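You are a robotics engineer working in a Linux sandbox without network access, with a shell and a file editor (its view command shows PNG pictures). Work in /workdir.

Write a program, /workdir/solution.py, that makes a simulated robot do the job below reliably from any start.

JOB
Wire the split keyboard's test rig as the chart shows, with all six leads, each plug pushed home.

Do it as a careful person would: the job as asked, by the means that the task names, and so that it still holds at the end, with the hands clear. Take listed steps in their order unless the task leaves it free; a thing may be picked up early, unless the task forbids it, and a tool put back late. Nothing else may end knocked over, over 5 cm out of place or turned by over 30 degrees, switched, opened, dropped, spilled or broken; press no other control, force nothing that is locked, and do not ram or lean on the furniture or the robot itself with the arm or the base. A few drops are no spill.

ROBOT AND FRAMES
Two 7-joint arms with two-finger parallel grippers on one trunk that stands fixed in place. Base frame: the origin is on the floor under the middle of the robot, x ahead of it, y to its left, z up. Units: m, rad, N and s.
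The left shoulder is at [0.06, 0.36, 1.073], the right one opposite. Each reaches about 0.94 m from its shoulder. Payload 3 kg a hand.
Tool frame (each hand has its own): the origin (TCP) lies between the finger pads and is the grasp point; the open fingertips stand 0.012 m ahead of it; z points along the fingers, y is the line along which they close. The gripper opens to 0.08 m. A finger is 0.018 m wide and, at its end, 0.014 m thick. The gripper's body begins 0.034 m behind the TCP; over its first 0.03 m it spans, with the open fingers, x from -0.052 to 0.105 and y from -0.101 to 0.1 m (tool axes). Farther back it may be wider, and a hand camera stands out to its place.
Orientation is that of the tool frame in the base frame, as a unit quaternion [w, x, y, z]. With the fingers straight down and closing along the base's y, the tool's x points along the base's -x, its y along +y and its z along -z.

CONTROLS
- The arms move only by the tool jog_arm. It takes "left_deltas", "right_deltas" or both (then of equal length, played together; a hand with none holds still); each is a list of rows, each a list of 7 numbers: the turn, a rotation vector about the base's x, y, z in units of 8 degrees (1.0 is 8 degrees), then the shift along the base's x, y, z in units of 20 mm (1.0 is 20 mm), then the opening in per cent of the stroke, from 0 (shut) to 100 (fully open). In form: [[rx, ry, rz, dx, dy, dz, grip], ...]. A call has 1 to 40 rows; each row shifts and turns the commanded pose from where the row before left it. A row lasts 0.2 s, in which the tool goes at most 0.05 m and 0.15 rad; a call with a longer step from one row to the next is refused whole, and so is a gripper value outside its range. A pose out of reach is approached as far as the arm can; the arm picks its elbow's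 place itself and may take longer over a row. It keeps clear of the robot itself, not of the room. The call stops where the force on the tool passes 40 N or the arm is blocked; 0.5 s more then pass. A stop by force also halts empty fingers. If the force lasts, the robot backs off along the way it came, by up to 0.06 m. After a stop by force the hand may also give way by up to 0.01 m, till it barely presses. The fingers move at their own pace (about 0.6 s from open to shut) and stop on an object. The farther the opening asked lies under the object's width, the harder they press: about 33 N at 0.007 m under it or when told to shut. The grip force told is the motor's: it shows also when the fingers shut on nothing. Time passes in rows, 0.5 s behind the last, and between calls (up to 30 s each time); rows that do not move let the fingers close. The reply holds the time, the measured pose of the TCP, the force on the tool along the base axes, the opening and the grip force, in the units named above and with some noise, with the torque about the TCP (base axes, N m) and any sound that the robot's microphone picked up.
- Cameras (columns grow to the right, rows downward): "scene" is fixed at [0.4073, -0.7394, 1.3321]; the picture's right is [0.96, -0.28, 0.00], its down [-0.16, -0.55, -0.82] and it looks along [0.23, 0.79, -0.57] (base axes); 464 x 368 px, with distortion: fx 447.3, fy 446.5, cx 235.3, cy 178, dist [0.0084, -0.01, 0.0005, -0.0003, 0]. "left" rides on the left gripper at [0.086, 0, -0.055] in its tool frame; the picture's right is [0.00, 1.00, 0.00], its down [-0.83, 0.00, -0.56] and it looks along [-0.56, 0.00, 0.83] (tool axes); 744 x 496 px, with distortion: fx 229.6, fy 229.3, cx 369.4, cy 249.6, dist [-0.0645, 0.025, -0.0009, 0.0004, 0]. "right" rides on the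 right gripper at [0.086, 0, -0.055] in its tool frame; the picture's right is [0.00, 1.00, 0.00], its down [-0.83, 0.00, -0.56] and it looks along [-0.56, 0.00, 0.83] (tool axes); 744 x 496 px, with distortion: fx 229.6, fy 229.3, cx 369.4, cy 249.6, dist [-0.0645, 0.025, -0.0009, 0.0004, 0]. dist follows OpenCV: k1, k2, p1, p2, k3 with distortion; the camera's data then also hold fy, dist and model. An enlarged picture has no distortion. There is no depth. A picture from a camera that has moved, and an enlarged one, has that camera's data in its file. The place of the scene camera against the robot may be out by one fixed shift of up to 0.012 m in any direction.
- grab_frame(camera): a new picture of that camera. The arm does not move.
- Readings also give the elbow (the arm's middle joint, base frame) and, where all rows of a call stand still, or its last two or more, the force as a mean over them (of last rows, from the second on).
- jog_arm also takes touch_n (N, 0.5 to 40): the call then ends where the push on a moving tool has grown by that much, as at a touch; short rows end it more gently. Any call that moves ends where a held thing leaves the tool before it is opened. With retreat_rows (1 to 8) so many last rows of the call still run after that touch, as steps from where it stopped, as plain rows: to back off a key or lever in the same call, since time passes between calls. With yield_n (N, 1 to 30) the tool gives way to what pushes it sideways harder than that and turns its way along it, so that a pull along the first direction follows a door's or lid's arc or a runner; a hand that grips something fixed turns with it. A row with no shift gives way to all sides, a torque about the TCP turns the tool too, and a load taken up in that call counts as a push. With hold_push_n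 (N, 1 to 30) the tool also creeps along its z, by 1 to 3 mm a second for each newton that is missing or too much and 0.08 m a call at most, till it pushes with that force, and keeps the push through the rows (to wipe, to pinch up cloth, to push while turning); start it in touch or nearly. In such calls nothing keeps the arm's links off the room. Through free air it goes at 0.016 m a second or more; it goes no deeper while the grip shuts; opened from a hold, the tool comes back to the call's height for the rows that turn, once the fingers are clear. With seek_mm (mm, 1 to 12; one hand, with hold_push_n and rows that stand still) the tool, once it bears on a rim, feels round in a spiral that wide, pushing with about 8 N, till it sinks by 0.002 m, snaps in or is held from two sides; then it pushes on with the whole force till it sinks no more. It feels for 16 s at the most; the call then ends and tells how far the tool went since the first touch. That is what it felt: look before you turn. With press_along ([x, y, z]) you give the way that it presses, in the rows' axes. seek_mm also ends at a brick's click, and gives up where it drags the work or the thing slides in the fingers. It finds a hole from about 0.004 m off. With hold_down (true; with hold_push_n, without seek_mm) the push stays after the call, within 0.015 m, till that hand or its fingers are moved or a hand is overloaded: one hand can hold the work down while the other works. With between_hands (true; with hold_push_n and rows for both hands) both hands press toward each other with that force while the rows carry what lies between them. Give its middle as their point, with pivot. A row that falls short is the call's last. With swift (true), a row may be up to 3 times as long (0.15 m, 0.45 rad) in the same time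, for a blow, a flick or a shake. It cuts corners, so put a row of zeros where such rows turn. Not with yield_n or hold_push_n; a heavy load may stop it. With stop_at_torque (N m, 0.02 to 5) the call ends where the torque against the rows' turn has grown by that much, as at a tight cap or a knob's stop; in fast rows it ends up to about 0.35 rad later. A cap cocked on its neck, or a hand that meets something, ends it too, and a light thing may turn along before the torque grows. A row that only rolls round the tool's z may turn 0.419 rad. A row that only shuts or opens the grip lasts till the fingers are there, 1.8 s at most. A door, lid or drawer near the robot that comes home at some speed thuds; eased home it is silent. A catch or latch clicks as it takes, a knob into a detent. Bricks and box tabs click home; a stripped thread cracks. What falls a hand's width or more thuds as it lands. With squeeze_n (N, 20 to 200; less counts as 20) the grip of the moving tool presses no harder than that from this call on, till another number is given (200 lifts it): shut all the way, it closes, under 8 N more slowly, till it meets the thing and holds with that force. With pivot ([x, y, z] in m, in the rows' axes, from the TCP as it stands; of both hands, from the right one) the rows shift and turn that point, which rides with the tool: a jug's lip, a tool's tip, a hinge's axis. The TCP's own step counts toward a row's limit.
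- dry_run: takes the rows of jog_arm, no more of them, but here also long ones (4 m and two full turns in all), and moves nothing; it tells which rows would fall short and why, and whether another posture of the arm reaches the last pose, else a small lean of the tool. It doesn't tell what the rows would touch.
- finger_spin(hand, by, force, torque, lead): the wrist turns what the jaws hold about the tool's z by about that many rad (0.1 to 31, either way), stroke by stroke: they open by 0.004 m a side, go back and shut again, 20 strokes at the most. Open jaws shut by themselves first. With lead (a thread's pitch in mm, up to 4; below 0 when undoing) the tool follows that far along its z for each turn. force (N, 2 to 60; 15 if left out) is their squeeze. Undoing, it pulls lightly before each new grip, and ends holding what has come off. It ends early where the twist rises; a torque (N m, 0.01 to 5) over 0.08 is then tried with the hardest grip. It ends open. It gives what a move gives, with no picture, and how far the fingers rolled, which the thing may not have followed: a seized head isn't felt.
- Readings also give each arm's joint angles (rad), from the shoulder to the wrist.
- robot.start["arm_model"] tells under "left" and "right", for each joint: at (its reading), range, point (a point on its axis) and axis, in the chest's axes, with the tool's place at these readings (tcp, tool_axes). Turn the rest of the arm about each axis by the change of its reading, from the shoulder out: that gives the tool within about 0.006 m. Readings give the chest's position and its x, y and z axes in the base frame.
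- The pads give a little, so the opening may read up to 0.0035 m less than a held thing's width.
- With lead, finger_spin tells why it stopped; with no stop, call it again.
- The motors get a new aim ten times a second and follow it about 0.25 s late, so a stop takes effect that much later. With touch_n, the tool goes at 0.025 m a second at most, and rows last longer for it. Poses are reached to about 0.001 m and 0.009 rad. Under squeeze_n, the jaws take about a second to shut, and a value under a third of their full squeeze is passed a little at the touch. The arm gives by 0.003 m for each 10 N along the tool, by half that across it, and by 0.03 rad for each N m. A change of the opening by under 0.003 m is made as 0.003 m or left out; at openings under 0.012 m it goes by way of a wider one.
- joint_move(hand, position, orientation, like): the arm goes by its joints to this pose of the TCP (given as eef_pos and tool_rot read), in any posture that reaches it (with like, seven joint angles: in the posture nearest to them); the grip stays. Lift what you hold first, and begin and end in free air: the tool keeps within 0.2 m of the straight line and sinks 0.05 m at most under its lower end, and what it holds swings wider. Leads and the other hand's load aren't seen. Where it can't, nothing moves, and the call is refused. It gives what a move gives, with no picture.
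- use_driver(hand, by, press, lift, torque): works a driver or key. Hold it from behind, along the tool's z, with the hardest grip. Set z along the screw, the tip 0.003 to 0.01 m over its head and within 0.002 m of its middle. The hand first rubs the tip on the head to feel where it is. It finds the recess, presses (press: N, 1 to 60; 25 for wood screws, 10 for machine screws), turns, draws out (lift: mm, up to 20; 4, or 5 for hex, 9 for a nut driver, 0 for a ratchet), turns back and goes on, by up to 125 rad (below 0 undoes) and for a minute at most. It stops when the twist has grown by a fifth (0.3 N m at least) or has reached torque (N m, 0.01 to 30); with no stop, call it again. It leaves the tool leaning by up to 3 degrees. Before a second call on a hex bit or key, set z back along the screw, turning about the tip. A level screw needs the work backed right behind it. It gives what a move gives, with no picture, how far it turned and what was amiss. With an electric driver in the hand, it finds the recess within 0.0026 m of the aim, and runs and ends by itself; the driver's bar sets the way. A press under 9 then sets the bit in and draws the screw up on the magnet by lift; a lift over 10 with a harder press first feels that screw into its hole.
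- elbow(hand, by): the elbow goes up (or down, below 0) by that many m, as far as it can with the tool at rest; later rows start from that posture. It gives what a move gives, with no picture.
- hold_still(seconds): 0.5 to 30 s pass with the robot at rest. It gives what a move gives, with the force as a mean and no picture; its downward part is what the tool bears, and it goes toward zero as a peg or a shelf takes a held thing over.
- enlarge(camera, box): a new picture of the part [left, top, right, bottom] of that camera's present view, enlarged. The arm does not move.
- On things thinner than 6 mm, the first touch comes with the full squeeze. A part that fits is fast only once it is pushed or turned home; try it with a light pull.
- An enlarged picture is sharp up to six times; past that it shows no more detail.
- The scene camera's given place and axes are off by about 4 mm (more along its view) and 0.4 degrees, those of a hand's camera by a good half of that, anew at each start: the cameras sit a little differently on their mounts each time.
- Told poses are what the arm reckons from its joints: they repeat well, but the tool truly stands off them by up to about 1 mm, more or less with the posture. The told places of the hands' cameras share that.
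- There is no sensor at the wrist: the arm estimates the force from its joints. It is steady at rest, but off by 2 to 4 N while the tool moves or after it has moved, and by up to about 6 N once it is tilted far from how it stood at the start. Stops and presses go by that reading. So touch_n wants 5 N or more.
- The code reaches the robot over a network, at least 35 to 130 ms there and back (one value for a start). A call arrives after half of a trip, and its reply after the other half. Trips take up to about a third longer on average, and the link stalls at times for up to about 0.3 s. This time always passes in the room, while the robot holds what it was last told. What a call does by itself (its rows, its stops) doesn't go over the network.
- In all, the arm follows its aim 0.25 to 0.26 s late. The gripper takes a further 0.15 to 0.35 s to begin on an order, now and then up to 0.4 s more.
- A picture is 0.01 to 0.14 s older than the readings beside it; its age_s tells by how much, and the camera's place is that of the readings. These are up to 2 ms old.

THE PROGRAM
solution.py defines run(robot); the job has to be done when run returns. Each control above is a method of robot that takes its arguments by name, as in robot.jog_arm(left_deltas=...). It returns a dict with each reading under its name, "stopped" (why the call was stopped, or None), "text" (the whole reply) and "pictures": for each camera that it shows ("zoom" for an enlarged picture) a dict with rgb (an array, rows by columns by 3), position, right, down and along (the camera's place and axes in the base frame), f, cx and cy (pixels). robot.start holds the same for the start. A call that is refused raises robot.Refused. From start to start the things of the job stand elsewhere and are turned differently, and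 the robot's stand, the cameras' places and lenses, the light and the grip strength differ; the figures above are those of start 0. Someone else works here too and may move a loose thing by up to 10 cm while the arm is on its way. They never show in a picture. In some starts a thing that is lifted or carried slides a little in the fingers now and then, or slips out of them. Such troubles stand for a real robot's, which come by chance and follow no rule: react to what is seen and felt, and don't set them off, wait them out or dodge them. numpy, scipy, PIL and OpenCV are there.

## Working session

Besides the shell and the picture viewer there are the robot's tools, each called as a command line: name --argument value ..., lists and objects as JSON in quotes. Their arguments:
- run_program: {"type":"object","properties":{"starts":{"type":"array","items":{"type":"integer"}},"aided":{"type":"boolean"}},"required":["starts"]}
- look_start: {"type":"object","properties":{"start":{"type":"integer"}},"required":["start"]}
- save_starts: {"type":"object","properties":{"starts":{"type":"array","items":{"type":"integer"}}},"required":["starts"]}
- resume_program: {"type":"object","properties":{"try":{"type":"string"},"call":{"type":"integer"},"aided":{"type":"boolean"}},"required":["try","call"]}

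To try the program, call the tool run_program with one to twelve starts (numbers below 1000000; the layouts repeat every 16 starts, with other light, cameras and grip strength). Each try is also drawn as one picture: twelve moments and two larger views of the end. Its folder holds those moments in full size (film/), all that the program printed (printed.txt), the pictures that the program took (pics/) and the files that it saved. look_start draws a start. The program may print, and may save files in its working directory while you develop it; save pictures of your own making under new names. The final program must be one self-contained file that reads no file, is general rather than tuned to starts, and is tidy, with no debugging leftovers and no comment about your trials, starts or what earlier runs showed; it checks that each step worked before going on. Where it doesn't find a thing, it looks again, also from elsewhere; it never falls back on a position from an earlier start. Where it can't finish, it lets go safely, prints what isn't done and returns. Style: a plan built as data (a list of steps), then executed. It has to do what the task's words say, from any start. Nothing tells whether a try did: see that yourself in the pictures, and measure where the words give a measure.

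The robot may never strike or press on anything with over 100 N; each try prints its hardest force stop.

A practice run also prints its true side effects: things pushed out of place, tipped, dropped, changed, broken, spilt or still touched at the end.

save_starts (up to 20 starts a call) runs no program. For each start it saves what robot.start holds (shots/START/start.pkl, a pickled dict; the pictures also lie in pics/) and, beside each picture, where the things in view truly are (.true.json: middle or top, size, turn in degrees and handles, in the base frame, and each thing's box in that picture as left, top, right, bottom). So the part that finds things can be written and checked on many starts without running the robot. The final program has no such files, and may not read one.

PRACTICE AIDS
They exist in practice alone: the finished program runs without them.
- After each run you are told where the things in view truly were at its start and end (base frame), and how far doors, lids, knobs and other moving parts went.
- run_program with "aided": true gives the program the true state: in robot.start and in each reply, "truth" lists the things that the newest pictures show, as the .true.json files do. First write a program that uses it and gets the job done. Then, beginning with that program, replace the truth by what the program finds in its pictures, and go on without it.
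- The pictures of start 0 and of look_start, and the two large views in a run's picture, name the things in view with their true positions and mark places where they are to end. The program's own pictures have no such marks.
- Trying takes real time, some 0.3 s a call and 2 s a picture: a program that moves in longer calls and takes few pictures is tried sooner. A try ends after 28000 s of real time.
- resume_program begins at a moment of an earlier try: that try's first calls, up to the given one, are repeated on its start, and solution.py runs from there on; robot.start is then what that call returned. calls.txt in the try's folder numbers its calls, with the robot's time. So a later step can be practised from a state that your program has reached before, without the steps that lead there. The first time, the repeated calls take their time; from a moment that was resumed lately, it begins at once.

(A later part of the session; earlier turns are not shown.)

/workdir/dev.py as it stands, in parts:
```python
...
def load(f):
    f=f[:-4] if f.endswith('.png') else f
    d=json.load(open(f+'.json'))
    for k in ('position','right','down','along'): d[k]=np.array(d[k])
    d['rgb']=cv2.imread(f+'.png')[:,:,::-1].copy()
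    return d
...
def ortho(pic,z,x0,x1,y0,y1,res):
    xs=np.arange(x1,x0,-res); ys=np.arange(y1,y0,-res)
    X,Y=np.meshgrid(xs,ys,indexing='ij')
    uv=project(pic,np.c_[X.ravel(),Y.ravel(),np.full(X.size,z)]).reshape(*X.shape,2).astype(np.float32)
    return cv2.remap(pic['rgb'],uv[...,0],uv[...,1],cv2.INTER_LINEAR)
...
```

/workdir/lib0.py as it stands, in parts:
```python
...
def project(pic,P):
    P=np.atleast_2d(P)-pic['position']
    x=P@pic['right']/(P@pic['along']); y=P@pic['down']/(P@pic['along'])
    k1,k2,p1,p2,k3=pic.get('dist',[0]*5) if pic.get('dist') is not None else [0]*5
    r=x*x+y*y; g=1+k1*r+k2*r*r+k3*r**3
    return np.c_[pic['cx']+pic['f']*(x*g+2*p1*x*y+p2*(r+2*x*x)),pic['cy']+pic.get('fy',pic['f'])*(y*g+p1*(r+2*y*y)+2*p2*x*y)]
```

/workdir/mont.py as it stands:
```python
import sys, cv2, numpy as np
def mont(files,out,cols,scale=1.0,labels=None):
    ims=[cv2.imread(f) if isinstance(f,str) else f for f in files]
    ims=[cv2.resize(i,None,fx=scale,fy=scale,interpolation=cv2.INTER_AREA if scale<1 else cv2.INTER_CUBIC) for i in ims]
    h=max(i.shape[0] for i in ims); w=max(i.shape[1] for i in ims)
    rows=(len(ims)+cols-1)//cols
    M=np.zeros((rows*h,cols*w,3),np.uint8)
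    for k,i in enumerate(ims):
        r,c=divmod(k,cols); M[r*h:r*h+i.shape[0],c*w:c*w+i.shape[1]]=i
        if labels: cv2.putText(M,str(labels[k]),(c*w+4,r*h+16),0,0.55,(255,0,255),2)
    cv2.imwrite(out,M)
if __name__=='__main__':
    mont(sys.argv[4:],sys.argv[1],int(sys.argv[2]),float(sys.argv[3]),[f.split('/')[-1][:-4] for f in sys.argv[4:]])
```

View /workdir/view/a.png

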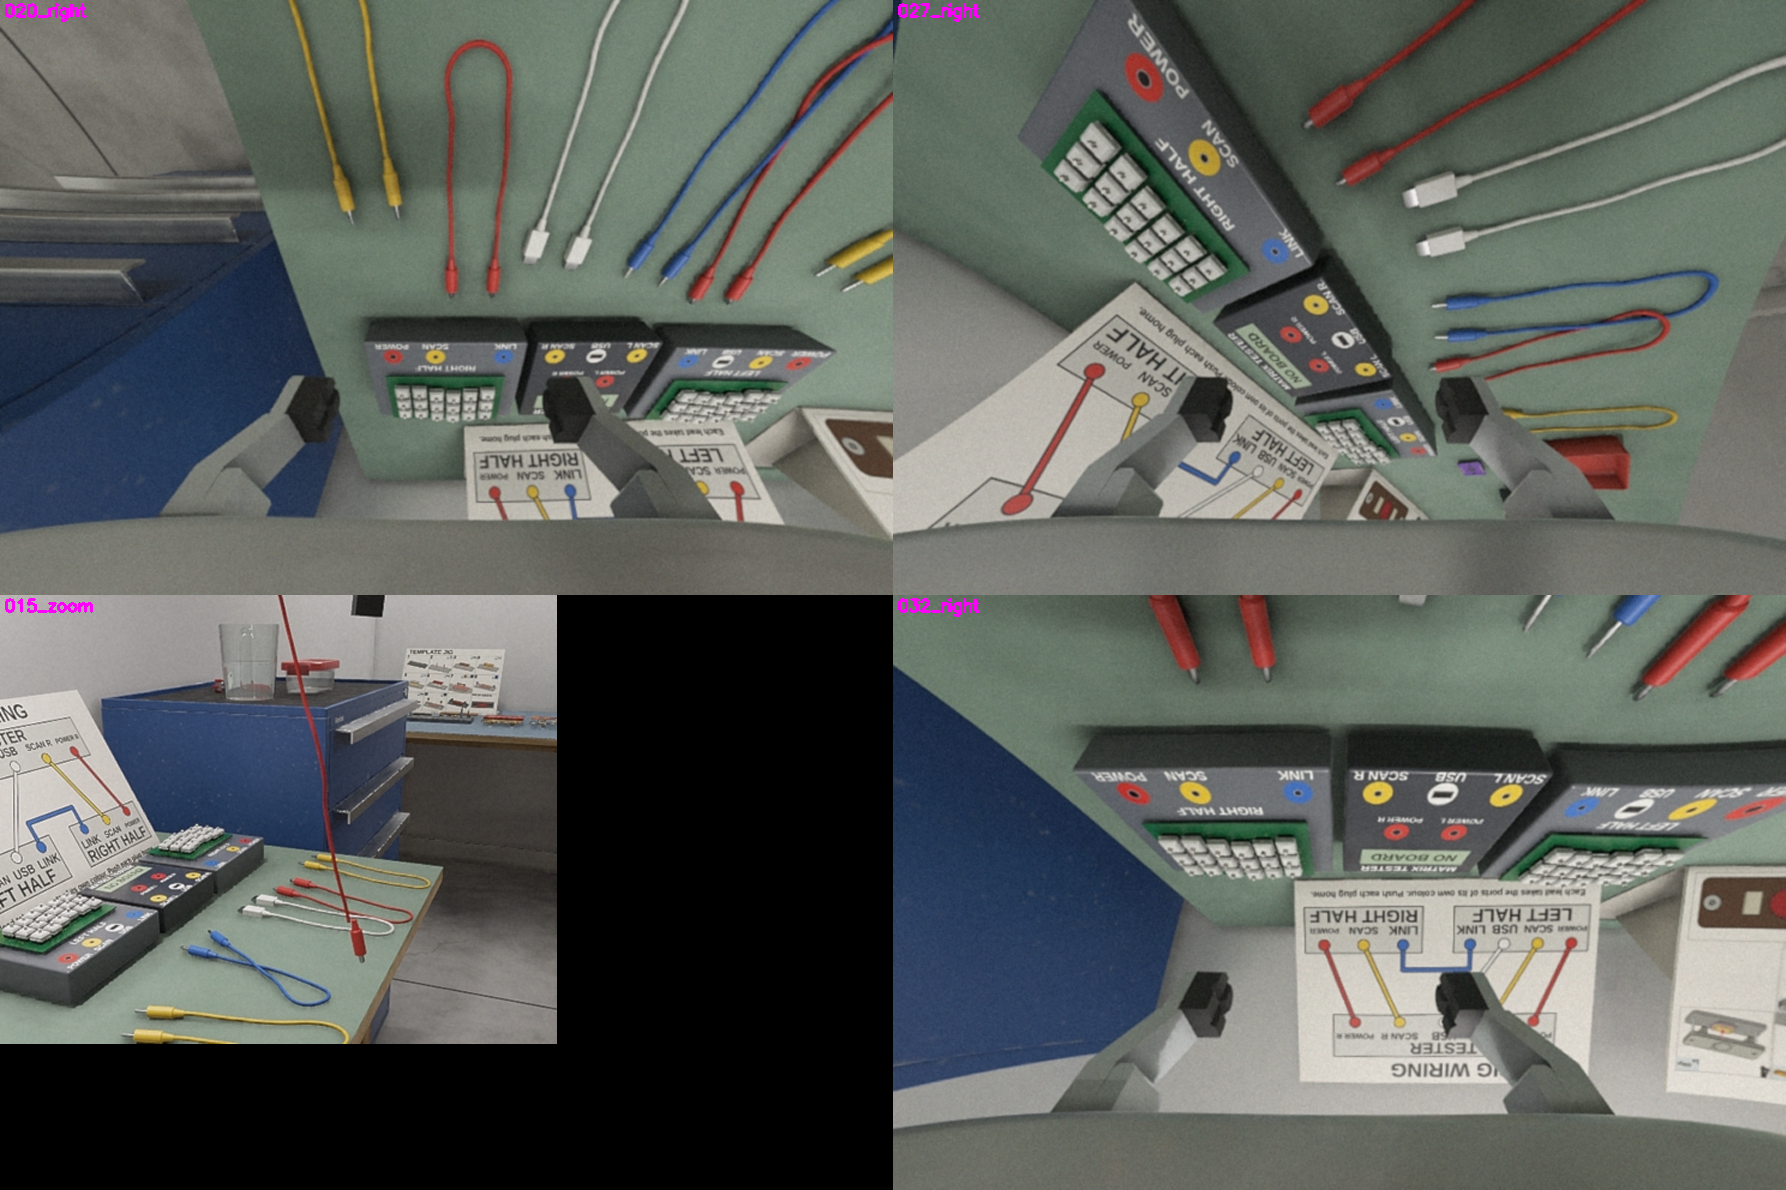

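```bash
cd /workdir; cat > t3.py <<'E'
from dev import *
import pickle
np.set_printoptions(precision=2,suppress=True,linewidth=170)
for s in (16,17,18,19,20,22,24,25,28,29,30,31):
  L=pickle.load(open(f'runs/006_start{s}/survey.pkl','rb'))
  for k in (1,7):
    p=L[k]['pic']; c=np.array(L[k]['pos']); im=p['rgb'].astype(float)
    o=ortho(p,0.743,c[0]-0.08,c[0]+0.12,c[1]-0.15,c[1]+0.15,0.002).reshape(-1,3); T=np.median(o,0)
    tr=L[k]['truth']; tr=tr['things'] if isinstance(tr,dict) else tr
    out=[]
    for col in('red','yellow','blue','white'):
        v=[im[int(round(u[1])),int(round(u[0]))] for t in tr if t['name']==col+' plug' for u in project(p,np.array(t['centre']))]
        if v: out.append(col[0]+str(np.median(v,0)/T))
    print(s,k,T.astype(int),*out)
E
python3 t3.py
```

```text
16 1 [103 117 106] r[1.68 0.57 0.58] y[2.06 1.63 0.94] b[0.64 0.88 1.57] w[1.97 1.76 1.91]
16 7 [107 118 106] r[1.81 0.69 0.72] y[1.82 1.4  0.65] b[0.77 0.98 1.67] w[2.   1.79 1.94]
17 1 [119 144 140] r[1.65 0.69 0.72] y[1.7  1.42 0.9 ] b[0.68 0.94 1.54] w[1.77 1.59 1.69]
17 7 [118 129 119] r[1.63 0.6  0.61] y[1.92 1.54 0.91] b[0.71 0.93 1.53] w[1.86 1.65 1.76]
18 1 [126 139 127] r[1.51 0.58 0.6 ] y[1.79 1.44 0.78] b[0.66 0.91 1.54] w[1.78 1.61 1.74]
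18 7 [117 132 124] r[1.51 0.51 0.52] y[1.29 0.96 0.33] b[0.62 0.85 1.48] w[1.8  1.59 1.71]
19 1 [112 128 117] r[1.58 0.62 0.64] y[1.88 1.52 0.93] b[0.73 0.94 1.59] w[1.84 1.65 1.79]
19 7 [128 139 124] r[1.69 0.7  0.73] y[1.86 1.5  0.89] b[0.72 0.95 1.61] w[1.88 1.7  1.85]
20 1 [113 140 133] r[1.38 0.48 0.48] y[1.82 1.43 0.8 ] b[0.5  0.72 1.33] w[1.88 1.63 1.75]
20 7 [105 117 107] r[1.5  0.53 0.53] y[1.56 1.18 0.43] b[0.65 0.89 1.55] w[1.93 1.71 1.83]
22 1 [100 107  92] r[1.86 0.65 0.67] y[2.2  1.65 0.67] b[0.73 0.97 1.77] w[2.16 1.92 2.09]
22 7 [85 98 88] r[1.79 0.61 0.62] y[2.12 1.56 0.58] b[0.72 0.96 1.75] w[2.18 1.91 2.07]
24 1 [128 133 117] r[1.75 0.74 0.78] y[1.88 1.47 0.57] b[0.73 0.95 1.64] w[1.94 1.75 1.88]
24 7 [121 135 124] r[1.69 0.68 0.71] y[1.92 1.48 0.57] b[0.74 0.96 1.63] w[1.97 1.76 1.88]
25 1 [152 159 145] r[1.44 0.69 0.7 ] y[1.66 1.41 0.9 ] b[0.68 0.93 1.45] w[1.63 1.5  1.59]
25 7 [139 153 147] r[1.53 0.67 0.69] y[1.65 1.35 0.76] b[0.79 0.99 1.49] w[1.68 1.52 1.6 ]
28 1 [91 98 89] r[1.51 0.57 0.57] y[2.07 1.63 0.84] b[0.74 0.95 1.73] w[2.02 1.85 2.  ]
28 7 [ 96 109 100] r[1.64 0.67 0.7 ] y[2.14 1.63 0.81] b[0.71 0.92 1.64] w[1.97 1.75 1.89]
29 1 [115 138 135] r[1.69 0.62 0.63] y[1.93 1.48 0.73] b[0.71 0.93 1.54] w[1.89 1.64 1.7 ]
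29 7 [110 128 124] r[1.74 0.65 0.67] y[1.81 1.4  0.67] b[0.78 0.98 1.54] w[1.93 1.67 1.73]
30 1 [ 93 108 100] r[1.62 0.55 0.56] y[1.9  1.39 0.56] b[0.72 0.97 1.75] w[2.14 1.87 2.  ]
30 7 [77 94 91] r[1.79 0.63 0.66] y[1.99 1.48 0.68] b[0.75 0.99 1.74] w[2.18 1.9  2.01]
31 1 [162 176 160] r[1.4  0.57 0.59] y[1.57 1.42 1.04] b[0.62 0.83 1.36] w[1.57 1.45 1.59]
31 7 [157 167 151] r[1.45 0.59 0.59] y[1.49 1.22 0.6 ] b[0.68 0.93 1.48] w[1.62 1.53 1.68]
```

```bash
cd /workdir; paste runs/007_start{0,1,6,13}/calls.txt | cut -c1-150; python3 mont.py view/a.png 6 0.5 runs/007_start1/film/*.png
```

```text
1 2.4 s jog_arm	1 3.2 s jog_arm	1 2.6 s jog_arm	1 2.4 s jog_arm
2 4.1 s joint_move	2 5.5 s joint_move	2 4.4 s joint_move	2 4.6 s joint_move
3 5.7 s jog_arm	3 6.8 s jog_arm	3 5.5 s jog_arm	3 6.3 s jog_arm
4 6.5 s jog_arm	4 7.9 s jog_arm	4 6.6 s jog_arm	4 7.2 s jog_arm
5 7.6 s jog_arm	5 9.1 s jog_arm	5 7.8 s jog_arm	5 8.4 s jog_arm
6 9.8 s jog_arm	6 11.3 s jog_arm	6 10.0 s jog_arm	6 10.6 s jog_arm
7 9.8 s enlarge	7 11.4 s enlarge	7 10.0 s enlarge	7 10.8 s enlarge
8 11.6 s jog_arm	8 13.2 s jog_arm	8 12.1 s jog_arm	8 12.6 s jog_arm
9 11.6 s enlarge	9 13.3 s enlarge	9 12.1 s enlarge	9 12.8 s enlarge
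10 13.3 s jog_arm	10 15.1 s jog_arm	10 13.9 s jog_arm	10 14.4 s jog_arm
11 13.4 s enlarge	11 15.2 s enlarge	11 13.9 s enlarge	11 14.5 s enlarge
12 14.8 s jog_arm	12 16.7 s jog_arm	12 15.3 s jog_arm	12 16.0 s jog_arm
13 14.8 s enlarge	13 16.8 s enlarge	13 15.4 s enlarge	13 16.1 s enlarge
14 17.0 s jog_arm	14 19.1 s jog_arm	14 17.6 s jog_arm	14 18.6 s jog_arm
15 17.0 s enlarge	15 19.2 s enlarge	15 17.6 s enlarge	15 18.7 s enlarge
16 21.4 s joint_move	16 23.6 s joint_move	16 22.0 s joint_move	16 23.1 s joint_move
17 21.4 s enlarge	17 23.7 s enlarge	17 22.0 s enlarge	17 23.4 s enlarge
18 24.6 s joint_move	18 27.9 s joint_move	18 25.2 s joint_move	18 26.7 s joint_move
19 24.6 s enlarge	19 28.1 s enlarge	19 25.2 s enlarge	19 26.9 s enlarge
20 26.8 s jog_arm	20 30.3 s jog_arm	20 27.4 s jog_arm	20 29.1 s jog_arm
21 26.8 s enlarge	21 30.4 s enlarge	21 27.5 s enlarge	21 29.3 s enlarge
22 29.4 s jog_arm	22 33.1 s jog_arm	22 29.8 s jog_arm	22 31.7 s jog_arm
23 29.4 s enlarge	23 33.2 s enlarge	23 29.9 s enlarge	23 31.8 s enlarge
```

View /workdir/view/a.png

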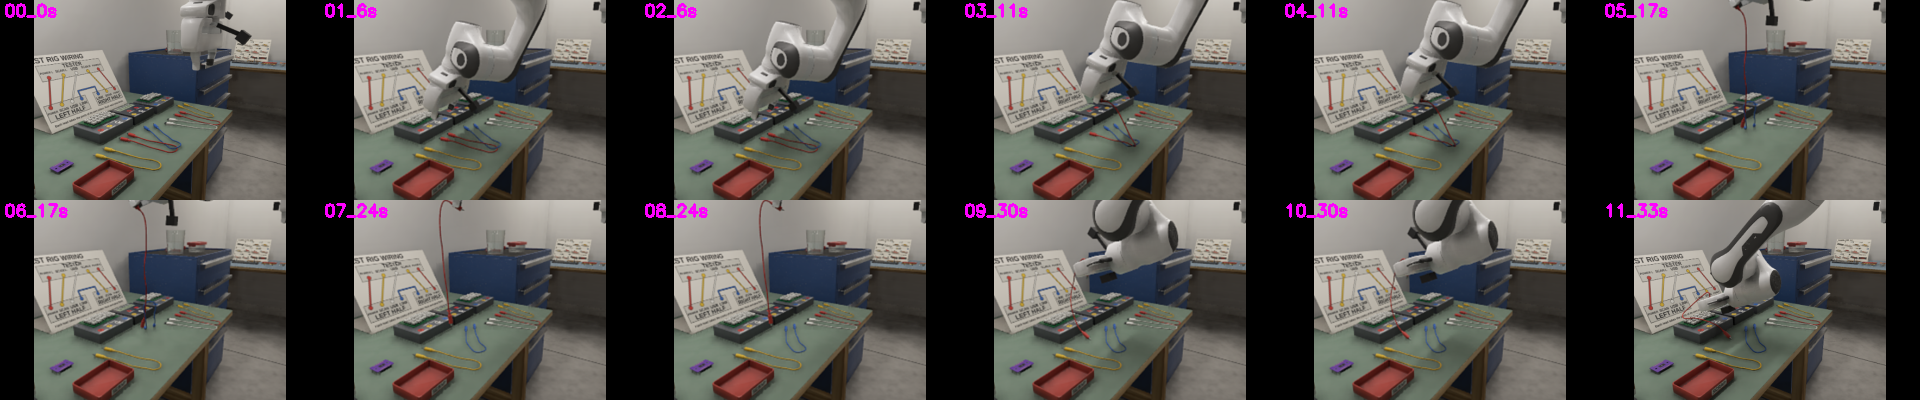

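```bash
cd /workdir; python3 mont.py view/a.png 6 0.75 runs/007_start1/pics/0{08,11,13,15,18,20}_zoom.png runs/007_start6/pics/0{08,11,13,15,18,20}_zoom.png 2>&1 | tail -1 ; ls runs/007_start1/pics/*.png | xargs -n1 basename | tr '\n' ' '
```

```text
000_left.png 000_right.png 000_scene.png 009_zoom.png 011_zoom.png 013_zoom.png 016_zoom.png 018_zoom.png 021_zoom.png 023_zoom.png 026_zoom.png 028_zoom.png 
```

View /workdir/view/a.png

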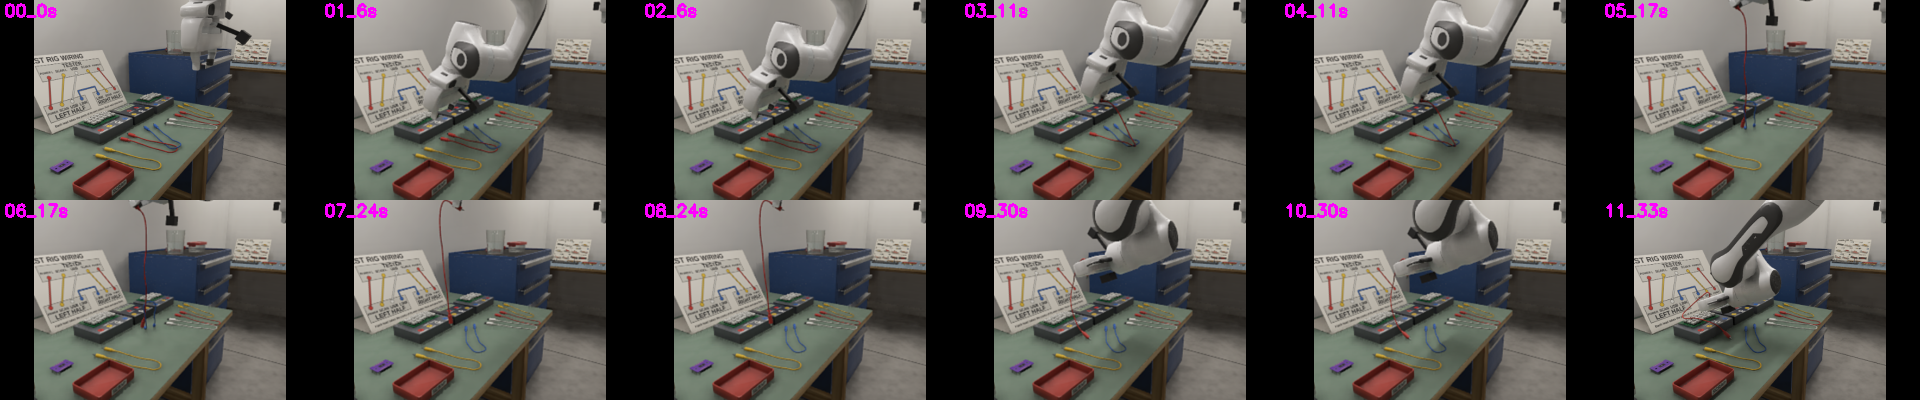

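```bash
cd /workdir; rm view/a.png; python3 mont.py view/a.png 5 0.8 $(ls runs/007_start1/pics/*zoom.png | head -5) $(ls runs/007_start6/pics/*zoom.png | head -5)
```

```text
(no output)
```

View /workdir/view/a.png

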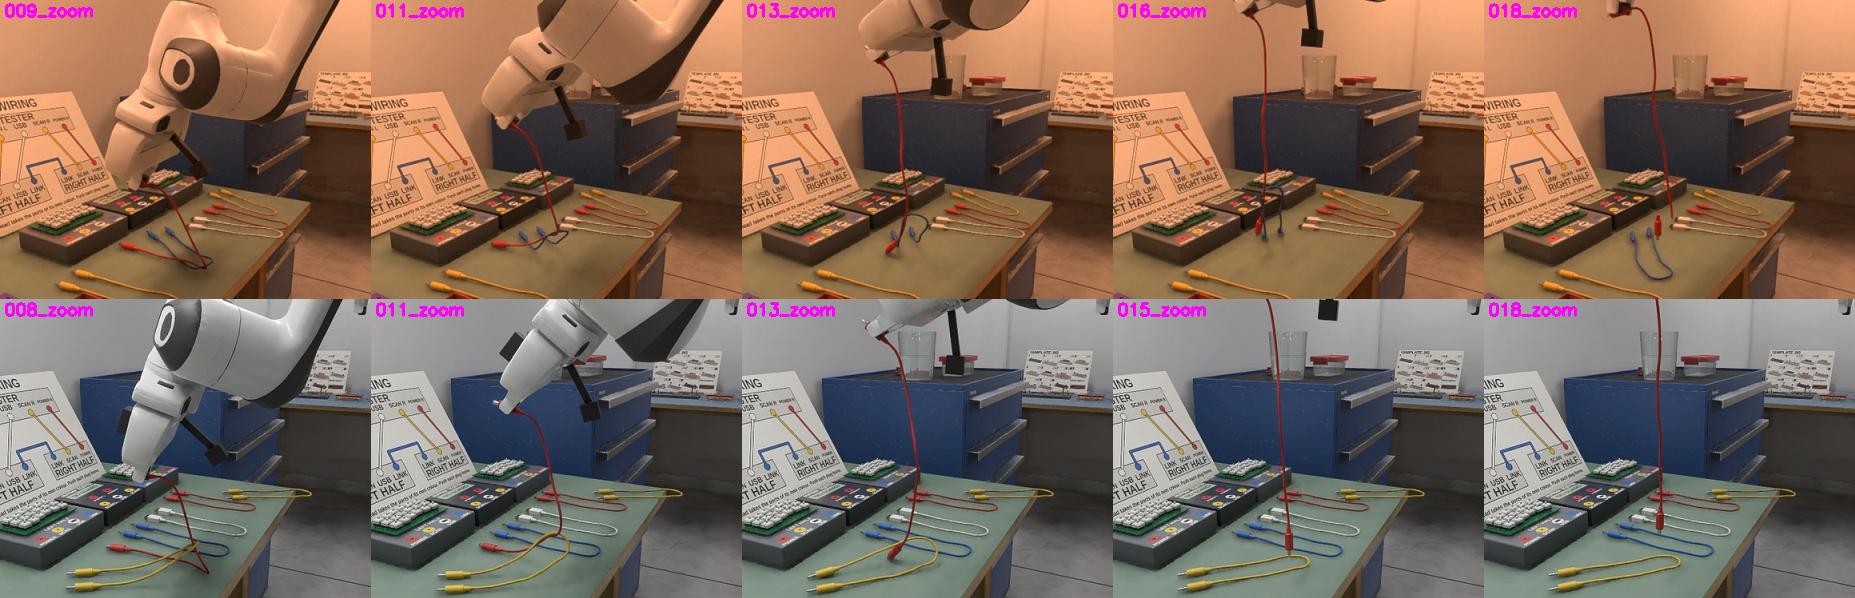

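```bash
cd /workdir; python3 - <<'E'
from mont import mont
import glob
f=[f'shots/{s}/pics/000_left.png' for s in range(16)]
import os
print(os.listdir('shots/0/pics'))
f=[sorted(glob.glob(f'shots/{s}/pics/*left.png'))[0] for s in range(16)]
mont(f,'view/a.png',4,0.5,list(range(16)))
E
```

```text
['000_scene.png', '000_left.json', '000_left.png', '000_scene.json', '000_scene.true.json', '000_right.true.json', '000_right.png', '000_left.true.json', '000_right.json']
```

View /workdir/view/a.png

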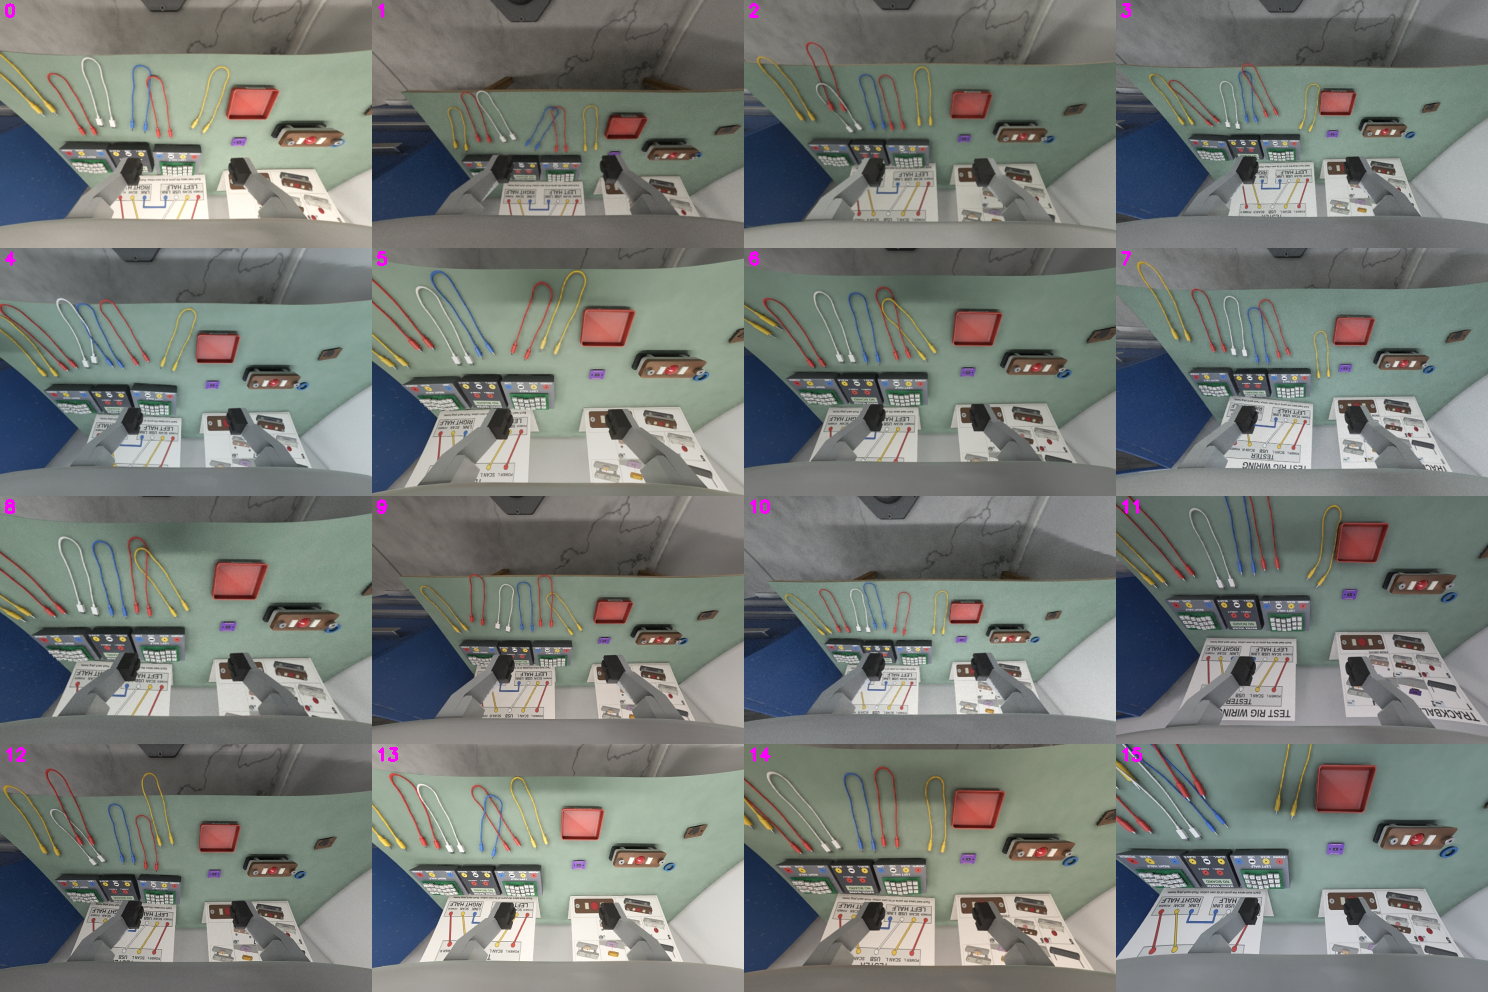

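```bash
cd /workdir; cat > t3.py <<'E'
from dev import *
import pickle
np.set_printoptions(precision=0,suppress=True,linewidth=200)
for s in (16,22,31):
  L=pickle.load(open(f'runs/006_start{s}/survey.pkl','rb'))
  c=np.array(L[1]['pos'])
  for h in (0,6):
    print(s,[np.median(ortho(L[k]['pic'],0.74,c[0]+0.12,c[0]+0.15,c[1]-0.08,c[1]+0.08,0.002).reshape(-1,3),0).astype(int).tolist() for k in range(h,h+6)])
print(repr(L[0]['pic']['right']),L[0]['pic']['position'],L[0]['pos'],L[0]['rot'])
import json
print(json.load(open('runs/005_start0/pics/013_zoom.json')));print(json.load(open('runs/005_start0/pics/012_left.json')))
E
python3 t3.py;  python3 mont.py view/a.png 3 0.7 runs/005_start0/pics/0{13,56}_zoom.png runs/005_start0/pics/012_left.png runs/005_start16/pics/0{13,56}_zoom.png runs/005_start32/pics/013_zoom.png
```

```text
16 [[29, 35, 30], [27, 32, 28], [27, 32, 29], [38, 44, 40], [38, 45, 40], [31, 36, 32]]
16 [[29, 33, 30], [28, 31, 28], [29, 33, 30], [36, 41, 37], [35, 39, 35], [32, 36, 32]]
22 [[32, 33, 30], [31, 32, 29], [28, 29, 26], [49, 51, 45], [43, 45, 39], [33, 36, 31]]
22 [[27, 31, 29], [27, 30, 28], [25, 29, 27], [34, 38, 35], [34, 40, 36], [24, 28, 26]]
31 [[153, 166, 150], [157, 170, 154], [135, 147, 133], [143, 156, 141], [144, 156, 141], [155, 168, 152]]
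31 [[155, 169, 151], [150, 163, 146], [140, 153, 136], [153, 166, 148], [134, 146, 130], [151, 165, 147]]
array([0., 1., 0.]) [0. 0. 1.] [0.534, 0.0903, 0.9303] [0.0, 0.0, 1.0, 0.001]
{'position': [0.769, -0.0377, 0.9478], 'right': [0.0001, -1.0, -0.0043], 'down': [-0.9001, 0.0017, -0.4357], 'along': [0.4357, 0.0039, -0.9001], 'f': 1351.4, 'cx': 368.6, 'cy': -120.4, 'age_s': 0.029}
{'position': [0.7689, -0.0378, 0.9478], 'right': [-0.0001, -1.0, -0.0042], 'down': [-0.9, 0.0018, -0.4359], 'along': [0.4359, 0.0037, -0.9], 'f': 229.6, 'cx': 369.4, 'cy': 249.6, 'fy': 229.3, 'dist': [-0.0645, 0.025, -0.0009, 0.0004, 0], 'model': 'radial', 'age_s': 0.025}[ WARN:0@0.063] global loadsave.cpp:275 findDecoder imread_('runs/005_start16/pics/056_zoom.png'): can't open/read file: check file path/integrity
Traceback (most recent call last):
  File "/workdir/mont.py", line 13, in <module>
    mont(sys.argv[4:],sys.argv[1],int(sys.argv[2]),float(sys.argv[3]),[f.split('/')[-1][:-4] for f in sys.argv[4:]])
    ~~~~^^^^^^^^^^^^^^^^^^^^^^^^^^^^^^^^^^^^^^^^^^^^^^^^^^^^^^^^^^^^^^^^^^^^^^^^^^^^^^^^^^^^^^^^^^^^^^^^^^^^^^^^^^^^
  File "/workdir/mont.py", line 4, in mont
    ims=[cv2.resize(i,None,fx=scale,fy=scale,interpolation=cv2.INTER_AREA if scale<1 else cv2.INTER_CUBIC) for i in ims]
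         ~~~~~~~~~~^^^^^^^^^^^^^^^^^^^^^^^^^^^^^^^^^^^^^^^^^^^^^^^^^^^^^^^^^^^^^^^^^^^^^^^^^^^^^^^^^^^^^^^
cv2.error: OpenCV(4.12.0) /io/opencv/modules/imgproc/src/resize.cpp:4208: error: (-215:Assertion failed) !ssize.empty() in function 'resize'
```

View /workdir/view/a.png

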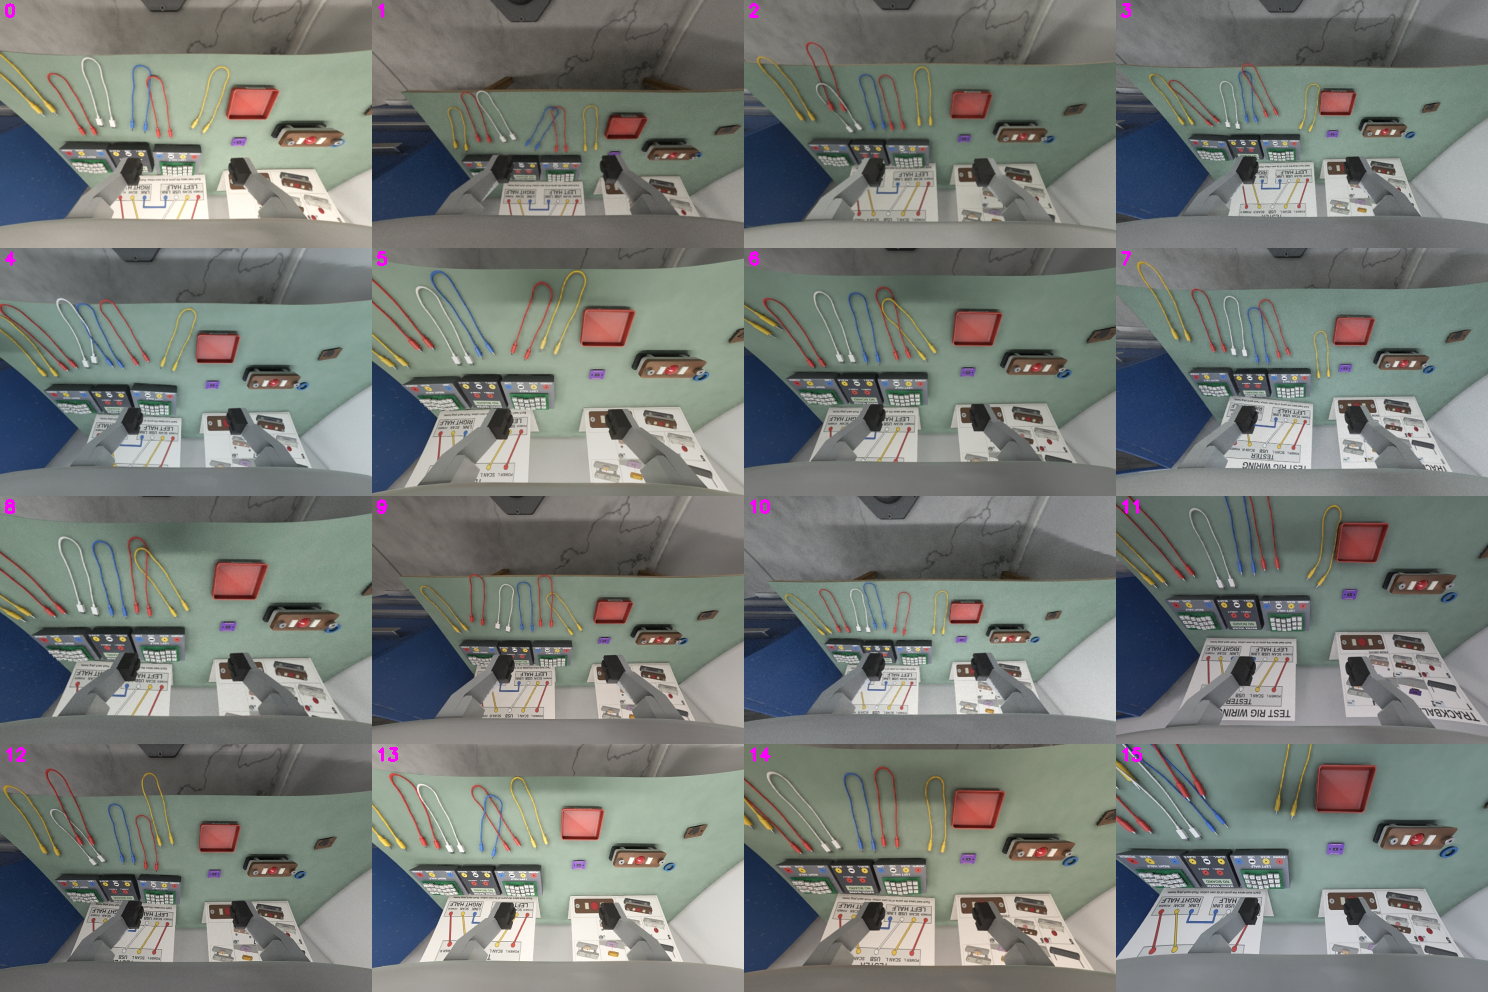

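```bash
cd /workdir; sed -i 's/    ims=\[cv2.imread(f) if isinstance(f,str) else f for f in files\]/    ims=[cv2.imread(f) if isinstance(f,str) else f for f in files]; ims=[i if i is not None else np.zeros((50,50,3),np.uint8) for i in ims]/' mont.py
mkdir -p src; cat > src/a_geometry.py <<'E'
"""Wires the split keyboard's test rig: six leads, twelve plugs, each pushed home."""
from collections import namedtuple
from dataclasses import dataclass, field

import cv2
import numpy as np
from scipy.optimize import least_squares
from scipy.spatial.transform import Rotation

X, Y, Z = np.eye(3)
HANDS = ("left", "right")
SIDE = {"left": 1, "right": -1}


# ---------------------------------------------------------------- geometry

def unit(v):
    return v / np.linalg.norm(v, axis=-1, keepdims=True)


def turn(axis, degrees):
    return Rotation.from_rotvec(np.radians(degrees) * axis).as_matrix()


def turn_between(a, b):
    """The rotation vector that takes attitude a to attitude b."""
    return Rotation.from_matrix(b @ np.swapaxes(a, -1, -2)).as_rotvec()


def attitude(azimuth, tilt, roll=0.0):
    """Fingers down, rolled about themselves, then tilted towards the azimuth (degrees)."""
    return turn(Z, azimuth) @ turn(Y, -tilt) @ turn(Z, roll) @ np.diag([-1.0, 1.0, -1.0])


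def heading(v):
    return np.degrees(np.arctan2(v[1], v[0]))


def wrap(degrees):
    return (degrees + 180) % 360 - 180


def at_height(p, z):
    return np.array([p[0], p[1], z])


E
cat > src/b_vision.py <<'E'
# ---------------------------------------------------------------- pictures

MAT_TINT = np.array([0.885, 1.0, 0.935], np.float32)   # the bench mat under white light
RING_RADIUS = 0.0095


def ramp(value, low, high):
    return np.clip((value - low) / (high - low), 0, 1)


class View:
    """A hand camera's picture, with the camera's place and with colours relative to the mat."""

    def __init__(self, picture, hand, tool_axes, mount=np.zeros(6), mat=None):
        self.hand, self.tool_axes, self.rgb = hand, tool_axes, picture["rgb"]
        self.told_place = np.array(picture["position"], float)
        self.told_axes = np.array([picture[k] for k in ("right", "down", "along")], float).T
        self.focal = np.array([picture["f"], picture.get("fy", picture["f"])], float)
        self.centre = np.array([picture["cx"], picture["cy"]], float)
        dist = picture.get("dist")
        self.dist = np.zeros(5) if dist is None else np.array(dist, float)
        self.mat, self.maps = mat, {}
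        self.remount(mount)

    def remount(self, mount):
        """Corrects the camera's place by a shift and a turn, both in tool axes."""
        self.place = self.told_place + self.tool_axes @ mount[:3]
        self.axes = Rotation.from_rotvec(self.tool_axes @ mount[3:]).as_matrix() @ self.told_axes

    def project(self, points):
        p = (np.asarray(points) - self.place) @ self.axes
        depth = np.maximum(p[..., 2], 1e-3)
        x, y = p[..., 0] / depth, p[..., 1] / depth
        k1, k2, p1, p2, k3 = self.dist
        r = np.minimum(x * x + y * y, 9.0)
        gain = 1 + r * (k1 + r * (k2 + r * k3))
        bent = np.stack([x * gain + 2 * p1 * x * y + p2 * (r + 2 * x * x),
                         y * gain + p1 * (r + 2 * y * y) + 2 * p2 * x * y], -1)
        return self.centre + self.focal * bent

    def shows(self, points, border=0):
        uv = self.project(points)
        return ((uv >= border) & (uv <= np.array(self.rgb.shape[1::-1]) - 1 - border)).all(-1)

    def sample(self, image, points):
        """The image's values where a two-dimensional array of points is seen."""
        uv = np.clip(self.project(points), -9, 9999).astype(np.float32)
        return cv2.remap(image, uv[..., 0], uv[..., 1], cv2.INTER_LINEAR)

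    def balanced(self):
        if "balanced" not in self.maps:
            smooth = cv2.GaussianBlur(self.rgb.astype(np.float32), (0, 0), 0.4 + self.focal[0] / 1200)
            self.maps["balanced"] = smooth * (MAT_TINT / self.mat).astype(np.float32)
        return self.maps["balanced"]

    def colour(self, name):
        """For each pixel, from 0 to 1, how much it has that lead's colour."""
        if name not in self.maps:
            r, g, b = np.moveaxis(self.balanced(), -1, 0)
            top = np.maximum(np.maximum(r, g), b)
            low = np.minimum(np.minimum(r, g), b)
            if name == "red":
                score = ramp((r - g - 0.6 * np.maximum(g - b, 0)) / (top + 0.25), 0.06, 0.30)
            elif name == "yellow":
                score = ramp((np.minimum(r, g) - b) / (top + 0.25), 0.05, 0.21)
            elif name == "blue":
                score = ramp((b - (r + g) / 2) / (top + 0.25), 0.12, 0.32)
            else:
                neutral = 1 - ramp((top - low) / (top + 0.25), 0.12, 0.22)
                score = neutral * ramp(low - 4.0 * np.maximum(g - (r + b) / 2, 0), 0.70, 1.15)
            self.maps[name] = score.astype(np.float32)
        return self.maps[name]


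def level_grid(low, high, z, step):
    xs, ys = np.arange(low[0], high[0], step), np.arange(low[1], high[1], step)
    return np.stack(np.meshgrid(xs, ys, [z], indexing="ij"), -1)[:, :, 0]


def mat_colour(view, low, high, z):
    """The colour that most of that part of the bench has."""
    grid = level_grid(low, high, z, 0.004)
    return np.median(view.sample(view.rgb, grid)[view.shows(grid)], axis=0)


def find_rings(view, colour, low, high, z, step=0.001):
    """The centres of the socket rings of one colour in a level rectangle, as (quality, point)."""
    grid = level_grid(low, high, z, step)
    tint = view.sample(view.colour(colour), grid)
    light = view.sample(view.balanced()[..., 1].copy(), grid)
    reach = int(0.013 / step)
    radius = np.hypot(*np.mgrid[-reach:reach + 1, -reach:reach + 1]) * step

    def mean(image, inner, outer):
        band = (ramp(radius, inner - step, inner) * (1 - ramp(radius, outer, outer + step))).astype(np.float32)
        return cv2.filter2D(image, -1, band / band.sum())

    fit = mean(tint, 0.0065, 0.0088) - mean(tint, 0.0102, 0.0120)
    dark_around = mean(light, 0.0108, 0.0125) < 1.05
    peaks = (fit > 0.45) & dark_around & (fit == cv2.dilate(fit, np.ones((reach, reach), np.uint8)))
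    found = []
    for i, j in zip(*np.nonzero(peaks[1:-1, 1:-1])):
        patch = fit[i:i + 3, j:j + 3].astype(float)
        shift = [(a - c) / (2 * (a - 2 * b + c) - 1e-9) for a, b, c in (patch[:, 1], patch[1])]
        point = grid[i + 1, j + 1] + step * np.array(shift + [0])
        angles = np.linspace(0, 2 * np.pi, 24, endpoint=False)
        rim = np.stack([np.cos(angles), np.sin(angles), 0 * angles], -1)[None]
        whole = np.sort(view.sample(view.colour(colour), point + 0.0077 * rim)[0])[1]
        if whole > 0.3:
            found.append((patch[1, 1], point))
    return sorted(found, key=lambda ring: -ring[0])


def adjust(sightings, sockets, top):
    """Fits the sockets' places, their height and both cameras' mounts to (view, socket, pixel) sightings."""
    names = list(sockets)
    views = list({id(view): view for view, _, _ in sightings}.values())
    seen = [([names.index(name) for v, name, _ in sightings if v is view],
             np.array([uv for v, _, uv in sightings if v is view])) for view in views]

    def unpack(x):
        places = np.c_[x[13:].reshape(-1, 2), np.full(len(names), x[12])]
        return dict(zip(HANDS, x[:12].reshape(2, 6))), places

    def misfit(x):
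        mounts, places = unpack(x)
        parts = [x[:12] / np.tile([0.003] * 3 + [0.005] * 3, 2), [(x[12] - top) / 0.01]]
        for view, (index, pixels) in zip(views, seen):
            view.remount(mounts[view.hand])
            parts.append((view.project(places[index]) - pixels).ravel() / 0.5)
        return np.concatenate(parts)

    guess = np.r_[np.zeros(12), top, np.array([sockets[name][:2] for name in names]).ravel()]
    best = least_squares(misfit, guess, loss="soft_l1", x_scale=0.001, max_nfev=25)
    error = np.median(np.abs(misfit(best.x)[13:])) * 0.5
    mounts, places = unpack(best.x)
    return mounts, dict(zip(names, places)), error


E
cat > lib.py <<'E'
import glob
exec(''.join(open(f).read() for f in sorted(glob.glob('/workdir/src/[a-e]_*.py'))))
import pickle, time, json
from mont import mont
np.set_printoptions(precision=4,suppress=True,linewidth=170)
def q2R(q): return Rotation.from_quat([q[1],q[2],q[3],q[0]]).as_matrix()
SURV=(16,17,18,19,20,22,24,25,28,29,30,31)
def survey(s):
    L=pickle.load(open(f'/workdir/runs/006_start{s}/survey.pkl','rb'))
    V=[View(l['pic'],l['h'],q2R(l['rot'])) for l in L]
    c=np.array(L[1]['pos'])
    for k in (0,6):
        m=mat_colour(V[k+1],c+[-0.06,-0.15,0],c+[0.1,0.15,0],0.74)
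        for v in V[k:k+6]: v.mat=m
    T={}
    for l in L:
        tr=l['truth']; tr=tr['things'] if isinstance(tr,dict) else tr
        for t in tr:
            if 'plug' in t['name']: T[tuple(t['centre'])]=t
    return V,list(T.values())
E
cat > t4.py <<'E'
from lib import *
for s in SURV:
    V,T=survey(s); t0=time.time()
    print(s,[[len(find_rings(v,c,(0.55,-0.45),(0.95,0.45),0.78)) for c in('red','yellow','white','blue')] for v in V].__repr__().replace(', ',''),round(time.time()-t0,1))
V,T=survey(22)
ims=[]
for k in(2,3):
  v=V[k]; ims+=[v.rgb[:,:,::-1].copy(),(np.dstack([v.colour('blue')+v.colour('white'),v.colour('yellow')+v.colour('white'),v.colour('red')+v.colour('yellow')+v.colour('white')]).clip(0,1)*255).astype(np.uint8)]
mont(ims,'view/a.png',2)
E
python3 t4.py
```

```text
16 [[5082][1570][7373][21202][2181][3381][43102][13101][53111][52182][36212][43151]] 5.3
17 [[54142][3391][23102][64172][32150][23112][4532][4271][6462][33182][35142][43162]] 4.4
18 [[4272][13111][4272][32192][32162][4393][50151][23112][3342][32202][24161][1030]] 5.0
19 [[5082][2571][2182][21202][32100][2282][2192][33101][4382][63192][35193][43122]] 4.7
20 [[52132][1691][6463][44192][33162][4373][0081][1391][1061][31192][14132][2352]] 4.6
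22 [[53112][34100][54132][34202][32180][34143][3061][1131][2271][23212][1371][2242]] 4.7
24 [[61152][1171][5373][22202][33202][34152][41102][1251][5482][42183][35132][3492]] 5.3
25 [[2142][3581][5462][62142][32132][4372][4242][3441][5342][43181][35142][4352]] 4.8
28 [[2170][11100][3161][41150][32111][4172][3141][21103][5352][63192][35142][4271]] 5.1
29 [[3272][24111][5483][42202][33172][43133][2171][2191][4271][52201][34131][43101]] 4.7
30 [[51192][25111][43133][11242][34201][32131][40172][2251][43102][33223][34163][34192]] 5.0
31 [[4192][01102][6413][24192][34132][5382][3212][3381][4412][33122][3322][4362]] 4.4
```

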